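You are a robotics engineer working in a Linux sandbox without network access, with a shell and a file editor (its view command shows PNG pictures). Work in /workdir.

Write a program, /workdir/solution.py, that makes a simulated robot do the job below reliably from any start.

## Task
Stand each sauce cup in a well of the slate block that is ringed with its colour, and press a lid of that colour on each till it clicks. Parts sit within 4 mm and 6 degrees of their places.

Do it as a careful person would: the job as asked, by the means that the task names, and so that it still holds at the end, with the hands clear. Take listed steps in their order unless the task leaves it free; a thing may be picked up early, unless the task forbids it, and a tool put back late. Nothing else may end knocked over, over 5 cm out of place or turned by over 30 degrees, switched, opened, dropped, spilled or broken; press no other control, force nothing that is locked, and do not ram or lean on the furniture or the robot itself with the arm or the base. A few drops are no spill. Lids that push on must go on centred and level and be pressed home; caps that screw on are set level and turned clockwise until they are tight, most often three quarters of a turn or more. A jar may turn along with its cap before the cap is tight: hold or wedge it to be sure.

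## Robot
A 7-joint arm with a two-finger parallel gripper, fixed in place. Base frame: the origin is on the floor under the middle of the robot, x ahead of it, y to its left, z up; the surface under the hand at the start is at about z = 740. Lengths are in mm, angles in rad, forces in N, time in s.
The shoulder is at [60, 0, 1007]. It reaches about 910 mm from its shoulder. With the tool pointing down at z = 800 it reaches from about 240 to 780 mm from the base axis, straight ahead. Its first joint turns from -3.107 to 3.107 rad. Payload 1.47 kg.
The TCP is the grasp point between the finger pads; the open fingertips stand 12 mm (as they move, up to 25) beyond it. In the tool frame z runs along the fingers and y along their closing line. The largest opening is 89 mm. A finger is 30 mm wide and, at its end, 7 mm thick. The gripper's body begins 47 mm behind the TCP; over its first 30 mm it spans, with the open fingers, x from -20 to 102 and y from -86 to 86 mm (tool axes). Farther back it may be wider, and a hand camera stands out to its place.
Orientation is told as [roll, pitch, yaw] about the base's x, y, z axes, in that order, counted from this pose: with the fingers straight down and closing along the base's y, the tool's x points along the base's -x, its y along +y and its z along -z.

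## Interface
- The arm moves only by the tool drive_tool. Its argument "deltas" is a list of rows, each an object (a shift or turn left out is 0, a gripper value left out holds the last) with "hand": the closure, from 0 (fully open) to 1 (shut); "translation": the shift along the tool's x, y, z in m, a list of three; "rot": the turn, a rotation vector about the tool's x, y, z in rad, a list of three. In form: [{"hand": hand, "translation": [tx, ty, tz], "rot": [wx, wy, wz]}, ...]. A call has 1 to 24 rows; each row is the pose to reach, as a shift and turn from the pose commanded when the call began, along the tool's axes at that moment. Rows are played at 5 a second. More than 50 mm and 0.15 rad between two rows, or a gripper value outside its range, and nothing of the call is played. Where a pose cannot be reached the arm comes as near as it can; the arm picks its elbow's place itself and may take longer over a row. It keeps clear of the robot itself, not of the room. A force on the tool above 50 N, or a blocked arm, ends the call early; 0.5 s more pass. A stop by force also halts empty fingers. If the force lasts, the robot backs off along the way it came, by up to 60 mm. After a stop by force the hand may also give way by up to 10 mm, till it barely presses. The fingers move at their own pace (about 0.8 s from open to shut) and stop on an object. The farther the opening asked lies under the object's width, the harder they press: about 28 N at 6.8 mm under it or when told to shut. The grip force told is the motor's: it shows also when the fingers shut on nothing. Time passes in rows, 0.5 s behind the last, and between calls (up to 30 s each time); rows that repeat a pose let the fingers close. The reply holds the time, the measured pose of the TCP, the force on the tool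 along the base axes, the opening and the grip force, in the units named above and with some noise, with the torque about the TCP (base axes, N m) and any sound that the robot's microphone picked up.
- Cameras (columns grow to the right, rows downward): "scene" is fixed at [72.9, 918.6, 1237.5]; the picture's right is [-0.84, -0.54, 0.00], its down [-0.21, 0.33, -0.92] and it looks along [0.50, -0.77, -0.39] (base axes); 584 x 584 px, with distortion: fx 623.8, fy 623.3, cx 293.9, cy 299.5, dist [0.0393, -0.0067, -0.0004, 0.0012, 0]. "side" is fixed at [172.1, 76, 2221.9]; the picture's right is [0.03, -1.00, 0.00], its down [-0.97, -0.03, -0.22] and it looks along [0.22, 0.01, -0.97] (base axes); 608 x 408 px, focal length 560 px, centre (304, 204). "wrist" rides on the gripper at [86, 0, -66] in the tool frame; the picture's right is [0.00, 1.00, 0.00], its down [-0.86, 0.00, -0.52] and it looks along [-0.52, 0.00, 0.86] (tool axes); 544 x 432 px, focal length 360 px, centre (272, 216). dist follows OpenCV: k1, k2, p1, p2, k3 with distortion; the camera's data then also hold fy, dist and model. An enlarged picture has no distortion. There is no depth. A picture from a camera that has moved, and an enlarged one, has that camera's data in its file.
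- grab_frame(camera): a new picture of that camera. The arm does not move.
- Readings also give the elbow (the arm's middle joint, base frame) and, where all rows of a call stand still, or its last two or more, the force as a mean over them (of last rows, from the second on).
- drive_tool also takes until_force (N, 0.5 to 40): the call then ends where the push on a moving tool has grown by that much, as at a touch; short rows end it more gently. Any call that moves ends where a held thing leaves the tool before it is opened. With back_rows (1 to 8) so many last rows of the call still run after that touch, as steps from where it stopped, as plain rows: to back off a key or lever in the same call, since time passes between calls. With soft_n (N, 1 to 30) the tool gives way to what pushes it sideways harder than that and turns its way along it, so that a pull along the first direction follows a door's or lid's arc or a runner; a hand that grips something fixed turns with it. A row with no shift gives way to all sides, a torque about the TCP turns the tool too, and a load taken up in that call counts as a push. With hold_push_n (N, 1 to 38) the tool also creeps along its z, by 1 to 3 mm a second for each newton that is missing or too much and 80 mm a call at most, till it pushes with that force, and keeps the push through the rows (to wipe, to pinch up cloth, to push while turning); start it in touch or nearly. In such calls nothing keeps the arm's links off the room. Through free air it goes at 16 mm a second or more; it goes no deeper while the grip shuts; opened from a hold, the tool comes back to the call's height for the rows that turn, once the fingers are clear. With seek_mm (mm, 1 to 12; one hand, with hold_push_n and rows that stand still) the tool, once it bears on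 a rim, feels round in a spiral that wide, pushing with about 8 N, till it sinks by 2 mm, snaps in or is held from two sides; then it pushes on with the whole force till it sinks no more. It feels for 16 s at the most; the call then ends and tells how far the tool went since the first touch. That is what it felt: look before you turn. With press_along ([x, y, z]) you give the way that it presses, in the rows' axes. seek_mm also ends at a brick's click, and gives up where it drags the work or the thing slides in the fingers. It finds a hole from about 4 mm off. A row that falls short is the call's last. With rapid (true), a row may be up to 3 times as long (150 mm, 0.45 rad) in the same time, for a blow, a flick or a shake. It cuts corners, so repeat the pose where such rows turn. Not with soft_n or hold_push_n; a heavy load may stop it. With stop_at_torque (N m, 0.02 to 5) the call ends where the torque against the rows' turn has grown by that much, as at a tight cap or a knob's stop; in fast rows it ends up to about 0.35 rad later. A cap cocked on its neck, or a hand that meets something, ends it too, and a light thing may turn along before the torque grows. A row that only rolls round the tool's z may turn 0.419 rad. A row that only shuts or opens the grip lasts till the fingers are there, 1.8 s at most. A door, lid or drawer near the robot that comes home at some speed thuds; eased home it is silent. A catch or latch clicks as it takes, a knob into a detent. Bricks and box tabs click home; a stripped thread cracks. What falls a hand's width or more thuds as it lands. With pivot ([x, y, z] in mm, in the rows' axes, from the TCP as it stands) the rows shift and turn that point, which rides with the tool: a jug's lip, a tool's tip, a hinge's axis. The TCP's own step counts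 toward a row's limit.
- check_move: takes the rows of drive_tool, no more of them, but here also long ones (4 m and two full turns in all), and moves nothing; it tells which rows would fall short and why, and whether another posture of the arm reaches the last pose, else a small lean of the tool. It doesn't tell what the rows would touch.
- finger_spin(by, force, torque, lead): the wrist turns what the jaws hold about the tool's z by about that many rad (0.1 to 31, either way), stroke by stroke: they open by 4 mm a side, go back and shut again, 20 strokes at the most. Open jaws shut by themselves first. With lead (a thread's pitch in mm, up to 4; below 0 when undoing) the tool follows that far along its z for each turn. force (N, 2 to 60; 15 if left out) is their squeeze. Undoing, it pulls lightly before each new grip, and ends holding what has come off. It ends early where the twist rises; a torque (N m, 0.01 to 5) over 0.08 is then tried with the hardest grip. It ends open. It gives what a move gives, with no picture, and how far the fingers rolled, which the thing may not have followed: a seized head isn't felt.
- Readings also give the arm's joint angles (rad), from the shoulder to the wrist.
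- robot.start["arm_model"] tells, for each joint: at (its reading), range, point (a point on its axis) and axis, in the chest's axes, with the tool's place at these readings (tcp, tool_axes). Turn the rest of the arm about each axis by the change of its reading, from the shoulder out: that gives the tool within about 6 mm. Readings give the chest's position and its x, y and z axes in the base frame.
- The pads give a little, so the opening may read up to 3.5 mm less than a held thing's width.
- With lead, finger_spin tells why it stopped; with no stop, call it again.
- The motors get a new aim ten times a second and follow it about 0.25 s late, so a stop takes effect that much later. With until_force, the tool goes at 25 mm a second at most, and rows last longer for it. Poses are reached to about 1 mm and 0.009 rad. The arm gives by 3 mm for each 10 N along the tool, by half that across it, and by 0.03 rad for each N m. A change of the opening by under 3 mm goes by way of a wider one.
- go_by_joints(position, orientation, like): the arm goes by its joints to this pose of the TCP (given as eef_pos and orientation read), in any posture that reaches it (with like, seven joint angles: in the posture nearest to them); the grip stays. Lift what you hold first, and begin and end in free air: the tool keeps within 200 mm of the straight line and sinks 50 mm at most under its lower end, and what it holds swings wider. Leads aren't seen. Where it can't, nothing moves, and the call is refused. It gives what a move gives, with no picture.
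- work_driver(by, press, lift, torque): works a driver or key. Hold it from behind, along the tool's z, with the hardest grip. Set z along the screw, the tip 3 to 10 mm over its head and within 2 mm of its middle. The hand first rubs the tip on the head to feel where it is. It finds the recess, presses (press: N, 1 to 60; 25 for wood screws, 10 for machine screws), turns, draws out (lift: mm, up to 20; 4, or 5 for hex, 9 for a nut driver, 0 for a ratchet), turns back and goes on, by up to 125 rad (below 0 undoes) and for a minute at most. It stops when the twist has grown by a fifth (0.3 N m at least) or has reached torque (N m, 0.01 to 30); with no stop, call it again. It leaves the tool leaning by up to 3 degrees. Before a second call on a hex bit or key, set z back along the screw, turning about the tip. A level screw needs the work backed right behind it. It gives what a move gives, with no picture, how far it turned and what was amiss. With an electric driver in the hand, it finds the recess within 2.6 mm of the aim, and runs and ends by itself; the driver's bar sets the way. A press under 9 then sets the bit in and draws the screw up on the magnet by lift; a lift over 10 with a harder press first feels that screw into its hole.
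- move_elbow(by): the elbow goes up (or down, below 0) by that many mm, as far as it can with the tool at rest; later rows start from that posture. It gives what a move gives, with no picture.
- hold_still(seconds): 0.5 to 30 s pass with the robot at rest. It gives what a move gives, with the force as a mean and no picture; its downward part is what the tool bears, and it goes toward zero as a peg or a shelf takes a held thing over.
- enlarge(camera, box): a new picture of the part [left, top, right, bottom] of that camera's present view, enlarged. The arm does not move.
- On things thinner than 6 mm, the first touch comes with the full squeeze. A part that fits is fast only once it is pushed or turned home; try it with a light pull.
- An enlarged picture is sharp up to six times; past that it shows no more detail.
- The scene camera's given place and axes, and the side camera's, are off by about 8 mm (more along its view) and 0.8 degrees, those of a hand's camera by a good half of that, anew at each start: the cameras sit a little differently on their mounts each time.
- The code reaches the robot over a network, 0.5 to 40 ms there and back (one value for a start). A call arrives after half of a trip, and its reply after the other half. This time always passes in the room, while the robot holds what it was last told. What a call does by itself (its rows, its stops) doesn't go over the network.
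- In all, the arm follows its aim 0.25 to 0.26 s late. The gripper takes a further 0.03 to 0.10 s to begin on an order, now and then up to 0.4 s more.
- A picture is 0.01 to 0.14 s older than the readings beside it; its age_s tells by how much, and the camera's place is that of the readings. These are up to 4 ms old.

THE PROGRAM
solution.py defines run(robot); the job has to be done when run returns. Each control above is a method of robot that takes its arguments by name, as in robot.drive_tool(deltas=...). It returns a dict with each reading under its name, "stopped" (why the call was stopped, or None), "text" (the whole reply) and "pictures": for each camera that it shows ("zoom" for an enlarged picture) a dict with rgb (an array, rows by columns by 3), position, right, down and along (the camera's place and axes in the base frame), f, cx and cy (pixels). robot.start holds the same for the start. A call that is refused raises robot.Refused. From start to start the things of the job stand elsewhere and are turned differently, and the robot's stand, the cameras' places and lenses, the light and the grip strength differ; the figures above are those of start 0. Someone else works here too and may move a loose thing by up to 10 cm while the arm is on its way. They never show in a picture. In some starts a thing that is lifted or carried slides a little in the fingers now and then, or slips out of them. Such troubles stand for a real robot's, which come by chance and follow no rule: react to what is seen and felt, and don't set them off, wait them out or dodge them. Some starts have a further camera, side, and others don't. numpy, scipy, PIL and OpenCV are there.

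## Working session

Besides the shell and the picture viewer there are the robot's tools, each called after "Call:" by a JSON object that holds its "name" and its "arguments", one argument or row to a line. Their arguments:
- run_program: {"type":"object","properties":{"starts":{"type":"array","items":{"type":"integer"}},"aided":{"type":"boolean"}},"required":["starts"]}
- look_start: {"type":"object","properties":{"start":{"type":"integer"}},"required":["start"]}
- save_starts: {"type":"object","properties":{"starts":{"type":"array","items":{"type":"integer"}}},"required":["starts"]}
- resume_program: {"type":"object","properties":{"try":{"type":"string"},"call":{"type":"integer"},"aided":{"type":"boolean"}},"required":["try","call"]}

Start 0 reads:
t: 0.0
eef_pos: [394.2, 155.6, 1050.5]
orientation: [0.0, -0.002, 0.002]
contact_force: [0.2, 0.4, -0.4]
ft_torque: [0.0, -0.02, -0.02]
opening: 88.6
finger_force: 0.0
joint angles: [1.293, -0.513, -0.677, 2.162, -0.319, 1.4, -2.405]
elbow: [62.4, -114.7, 1280.7]
chest position: [0.0, 0.1, 1006.9]
chest axes: [[1.0, 0.0004, 0.0], [-0.0004, 1.0, 0.0], [0.0, 0.0, 1.0]]
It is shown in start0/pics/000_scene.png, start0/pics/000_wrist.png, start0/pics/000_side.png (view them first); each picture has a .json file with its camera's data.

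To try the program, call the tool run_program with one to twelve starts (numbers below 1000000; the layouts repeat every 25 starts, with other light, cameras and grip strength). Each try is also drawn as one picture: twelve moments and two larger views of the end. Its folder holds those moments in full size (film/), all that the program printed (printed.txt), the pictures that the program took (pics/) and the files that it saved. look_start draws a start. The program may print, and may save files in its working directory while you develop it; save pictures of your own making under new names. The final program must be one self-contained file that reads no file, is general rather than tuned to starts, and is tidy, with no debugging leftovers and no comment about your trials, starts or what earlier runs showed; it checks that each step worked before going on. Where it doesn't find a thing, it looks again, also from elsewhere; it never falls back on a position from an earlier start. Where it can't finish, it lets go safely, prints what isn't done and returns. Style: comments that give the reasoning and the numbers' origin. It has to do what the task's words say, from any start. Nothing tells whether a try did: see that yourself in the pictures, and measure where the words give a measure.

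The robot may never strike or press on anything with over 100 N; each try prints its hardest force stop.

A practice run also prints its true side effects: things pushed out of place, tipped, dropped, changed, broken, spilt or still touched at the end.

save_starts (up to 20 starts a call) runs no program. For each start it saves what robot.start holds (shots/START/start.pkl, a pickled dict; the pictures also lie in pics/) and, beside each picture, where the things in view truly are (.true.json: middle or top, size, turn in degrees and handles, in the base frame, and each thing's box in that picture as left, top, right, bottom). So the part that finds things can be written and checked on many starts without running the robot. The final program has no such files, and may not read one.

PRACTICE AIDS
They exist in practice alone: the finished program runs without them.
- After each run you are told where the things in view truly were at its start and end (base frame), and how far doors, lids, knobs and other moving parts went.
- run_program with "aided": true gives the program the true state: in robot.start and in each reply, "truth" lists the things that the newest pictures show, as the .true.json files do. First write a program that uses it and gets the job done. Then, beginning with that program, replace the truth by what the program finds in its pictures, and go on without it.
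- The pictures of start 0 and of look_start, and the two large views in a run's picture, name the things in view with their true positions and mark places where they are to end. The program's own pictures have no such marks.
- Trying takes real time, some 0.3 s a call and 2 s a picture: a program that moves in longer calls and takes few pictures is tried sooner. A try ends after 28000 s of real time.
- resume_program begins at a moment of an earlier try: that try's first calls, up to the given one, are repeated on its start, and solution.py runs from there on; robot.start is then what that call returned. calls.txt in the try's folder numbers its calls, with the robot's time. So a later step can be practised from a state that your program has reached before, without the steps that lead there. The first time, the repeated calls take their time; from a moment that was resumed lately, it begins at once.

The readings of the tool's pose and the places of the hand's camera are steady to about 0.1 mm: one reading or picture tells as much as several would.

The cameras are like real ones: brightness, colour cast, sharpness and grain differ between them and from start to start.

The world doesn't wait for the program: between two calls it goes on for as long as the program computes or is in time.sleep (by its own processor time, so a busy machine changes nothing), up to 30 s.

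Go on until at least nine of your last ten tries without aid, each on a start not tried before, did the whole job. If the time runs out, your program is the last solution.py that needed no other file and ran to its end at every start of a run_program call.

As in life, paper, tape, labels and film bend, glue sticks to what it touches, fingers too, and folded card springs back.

```bash
cd /workdir; ls -laR . | head -50; cat start0/pics/*.json; nproc; free -g; python3 -c "import cv2, numpy, scipy; print(cv2.__version__, numpy.__version__, scipy.__version__)"
```

```text
.:
total 16
drwxr-xr-x  4 agent agent 4096 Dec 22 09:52 .
drwxr-xr-x 22 root  root  4096 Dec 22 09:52 ..
drwxr-xr-x  2 agent agent 4096 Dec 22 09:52 pics
drwxr-xr-x  3 agent agent 4096 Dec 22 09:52 start0

./pics:
total 8
drwxr-xr-x 2 agent agent 4096 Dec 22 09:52 .
drwxr-xr-x 4 agent agent 4096 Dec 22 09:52 ..

./start0:
total 12
drwxr-xr-x 3 agent agent 4096 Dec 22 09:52 .
drwxr-xr-x 4 agent agent 4096 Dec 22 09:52 ..
drwxr-xr-x 2 agent agent 4096 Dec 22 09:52 pics

./start0/pics:
total 1052
drwxr-xr-x 2 agent agent   4096 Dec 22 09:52 .
drwxr-xr-x 3 agent agent   4096 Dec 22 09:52 ..
-rw-r--r-- 1 agent agent    275 Jan  1  1970 000_scene.json
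-rw-r--r-- 1 agent agent 435418 Jan  1  1970 000_scene.png
-rw-r--r-- 1 agent agent    194 Jan  1  1970 000_side.json
-rw-r--r-- 1 agent agent 327210 Jan  1  1970 000_side.png
-rw-r--r-- 1 agent agent    191 Jan  1  1970 000_wrist.json
-rw-r--r-- 1 agent agent 290722 Jan  1  1970 000_wrist.png
{"position": [72.9, 918.6, 1237.5], "right": [-0.8425, -0.5388, 0.0], "down": [-0.2118, 0.3313, -0.9195], "along": [0.4954, -0.7746, -0.3932], "f": 623.8, "cx": 293.9, "cy": 299.5, "fy": 623.3, "dist": [0.0393, -0.0067, -0.0004, 0.0012, 0], "model": "radial", "age_s": 0.113}{"position": [172.1, 76.0, 2221.9], "right": [0.0298, -0.9996, 0.0], "down": [-0.9745, -0.0291, -0.2224], "along": [0.2223, 0.0066, -0.975], "f": 560.5, "cx": 304.0, "cy": 204.0, "age_s": 0.064}{"position": [307.5, 155.7, 1117.5], "right": [-0.001, 1.0, -0.0002], "down": [0.8552, 0.001, 0.5182], "along": [0.5182, 0.0003, -0.8552], "f": 359.9, "cx": 272.0, "cy": 216.0, "age_s": 0.02}2
               total        used        free      shared  buff/cache   available
Mem:               3           0           3           0           0           3
Swap:              0           0           0
4.12.0 2.3.5 1.16.1
```

View /workdir/start0/pics/000_scene.png

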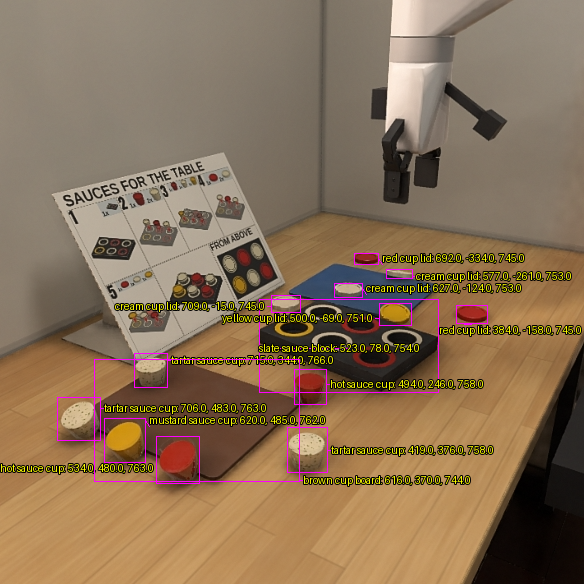

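View /workdir/start0/pics/000_wrist.png

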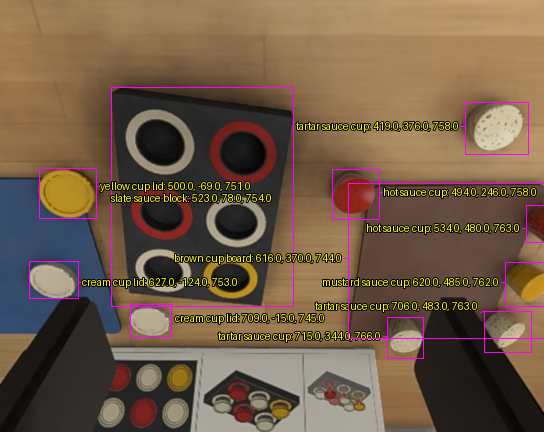

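View /workdir/start0/pics/000_side.png

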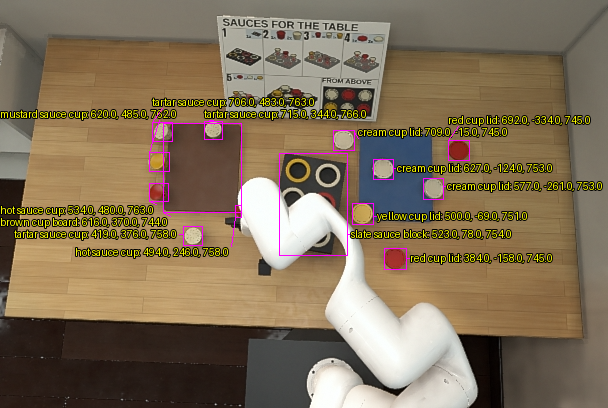

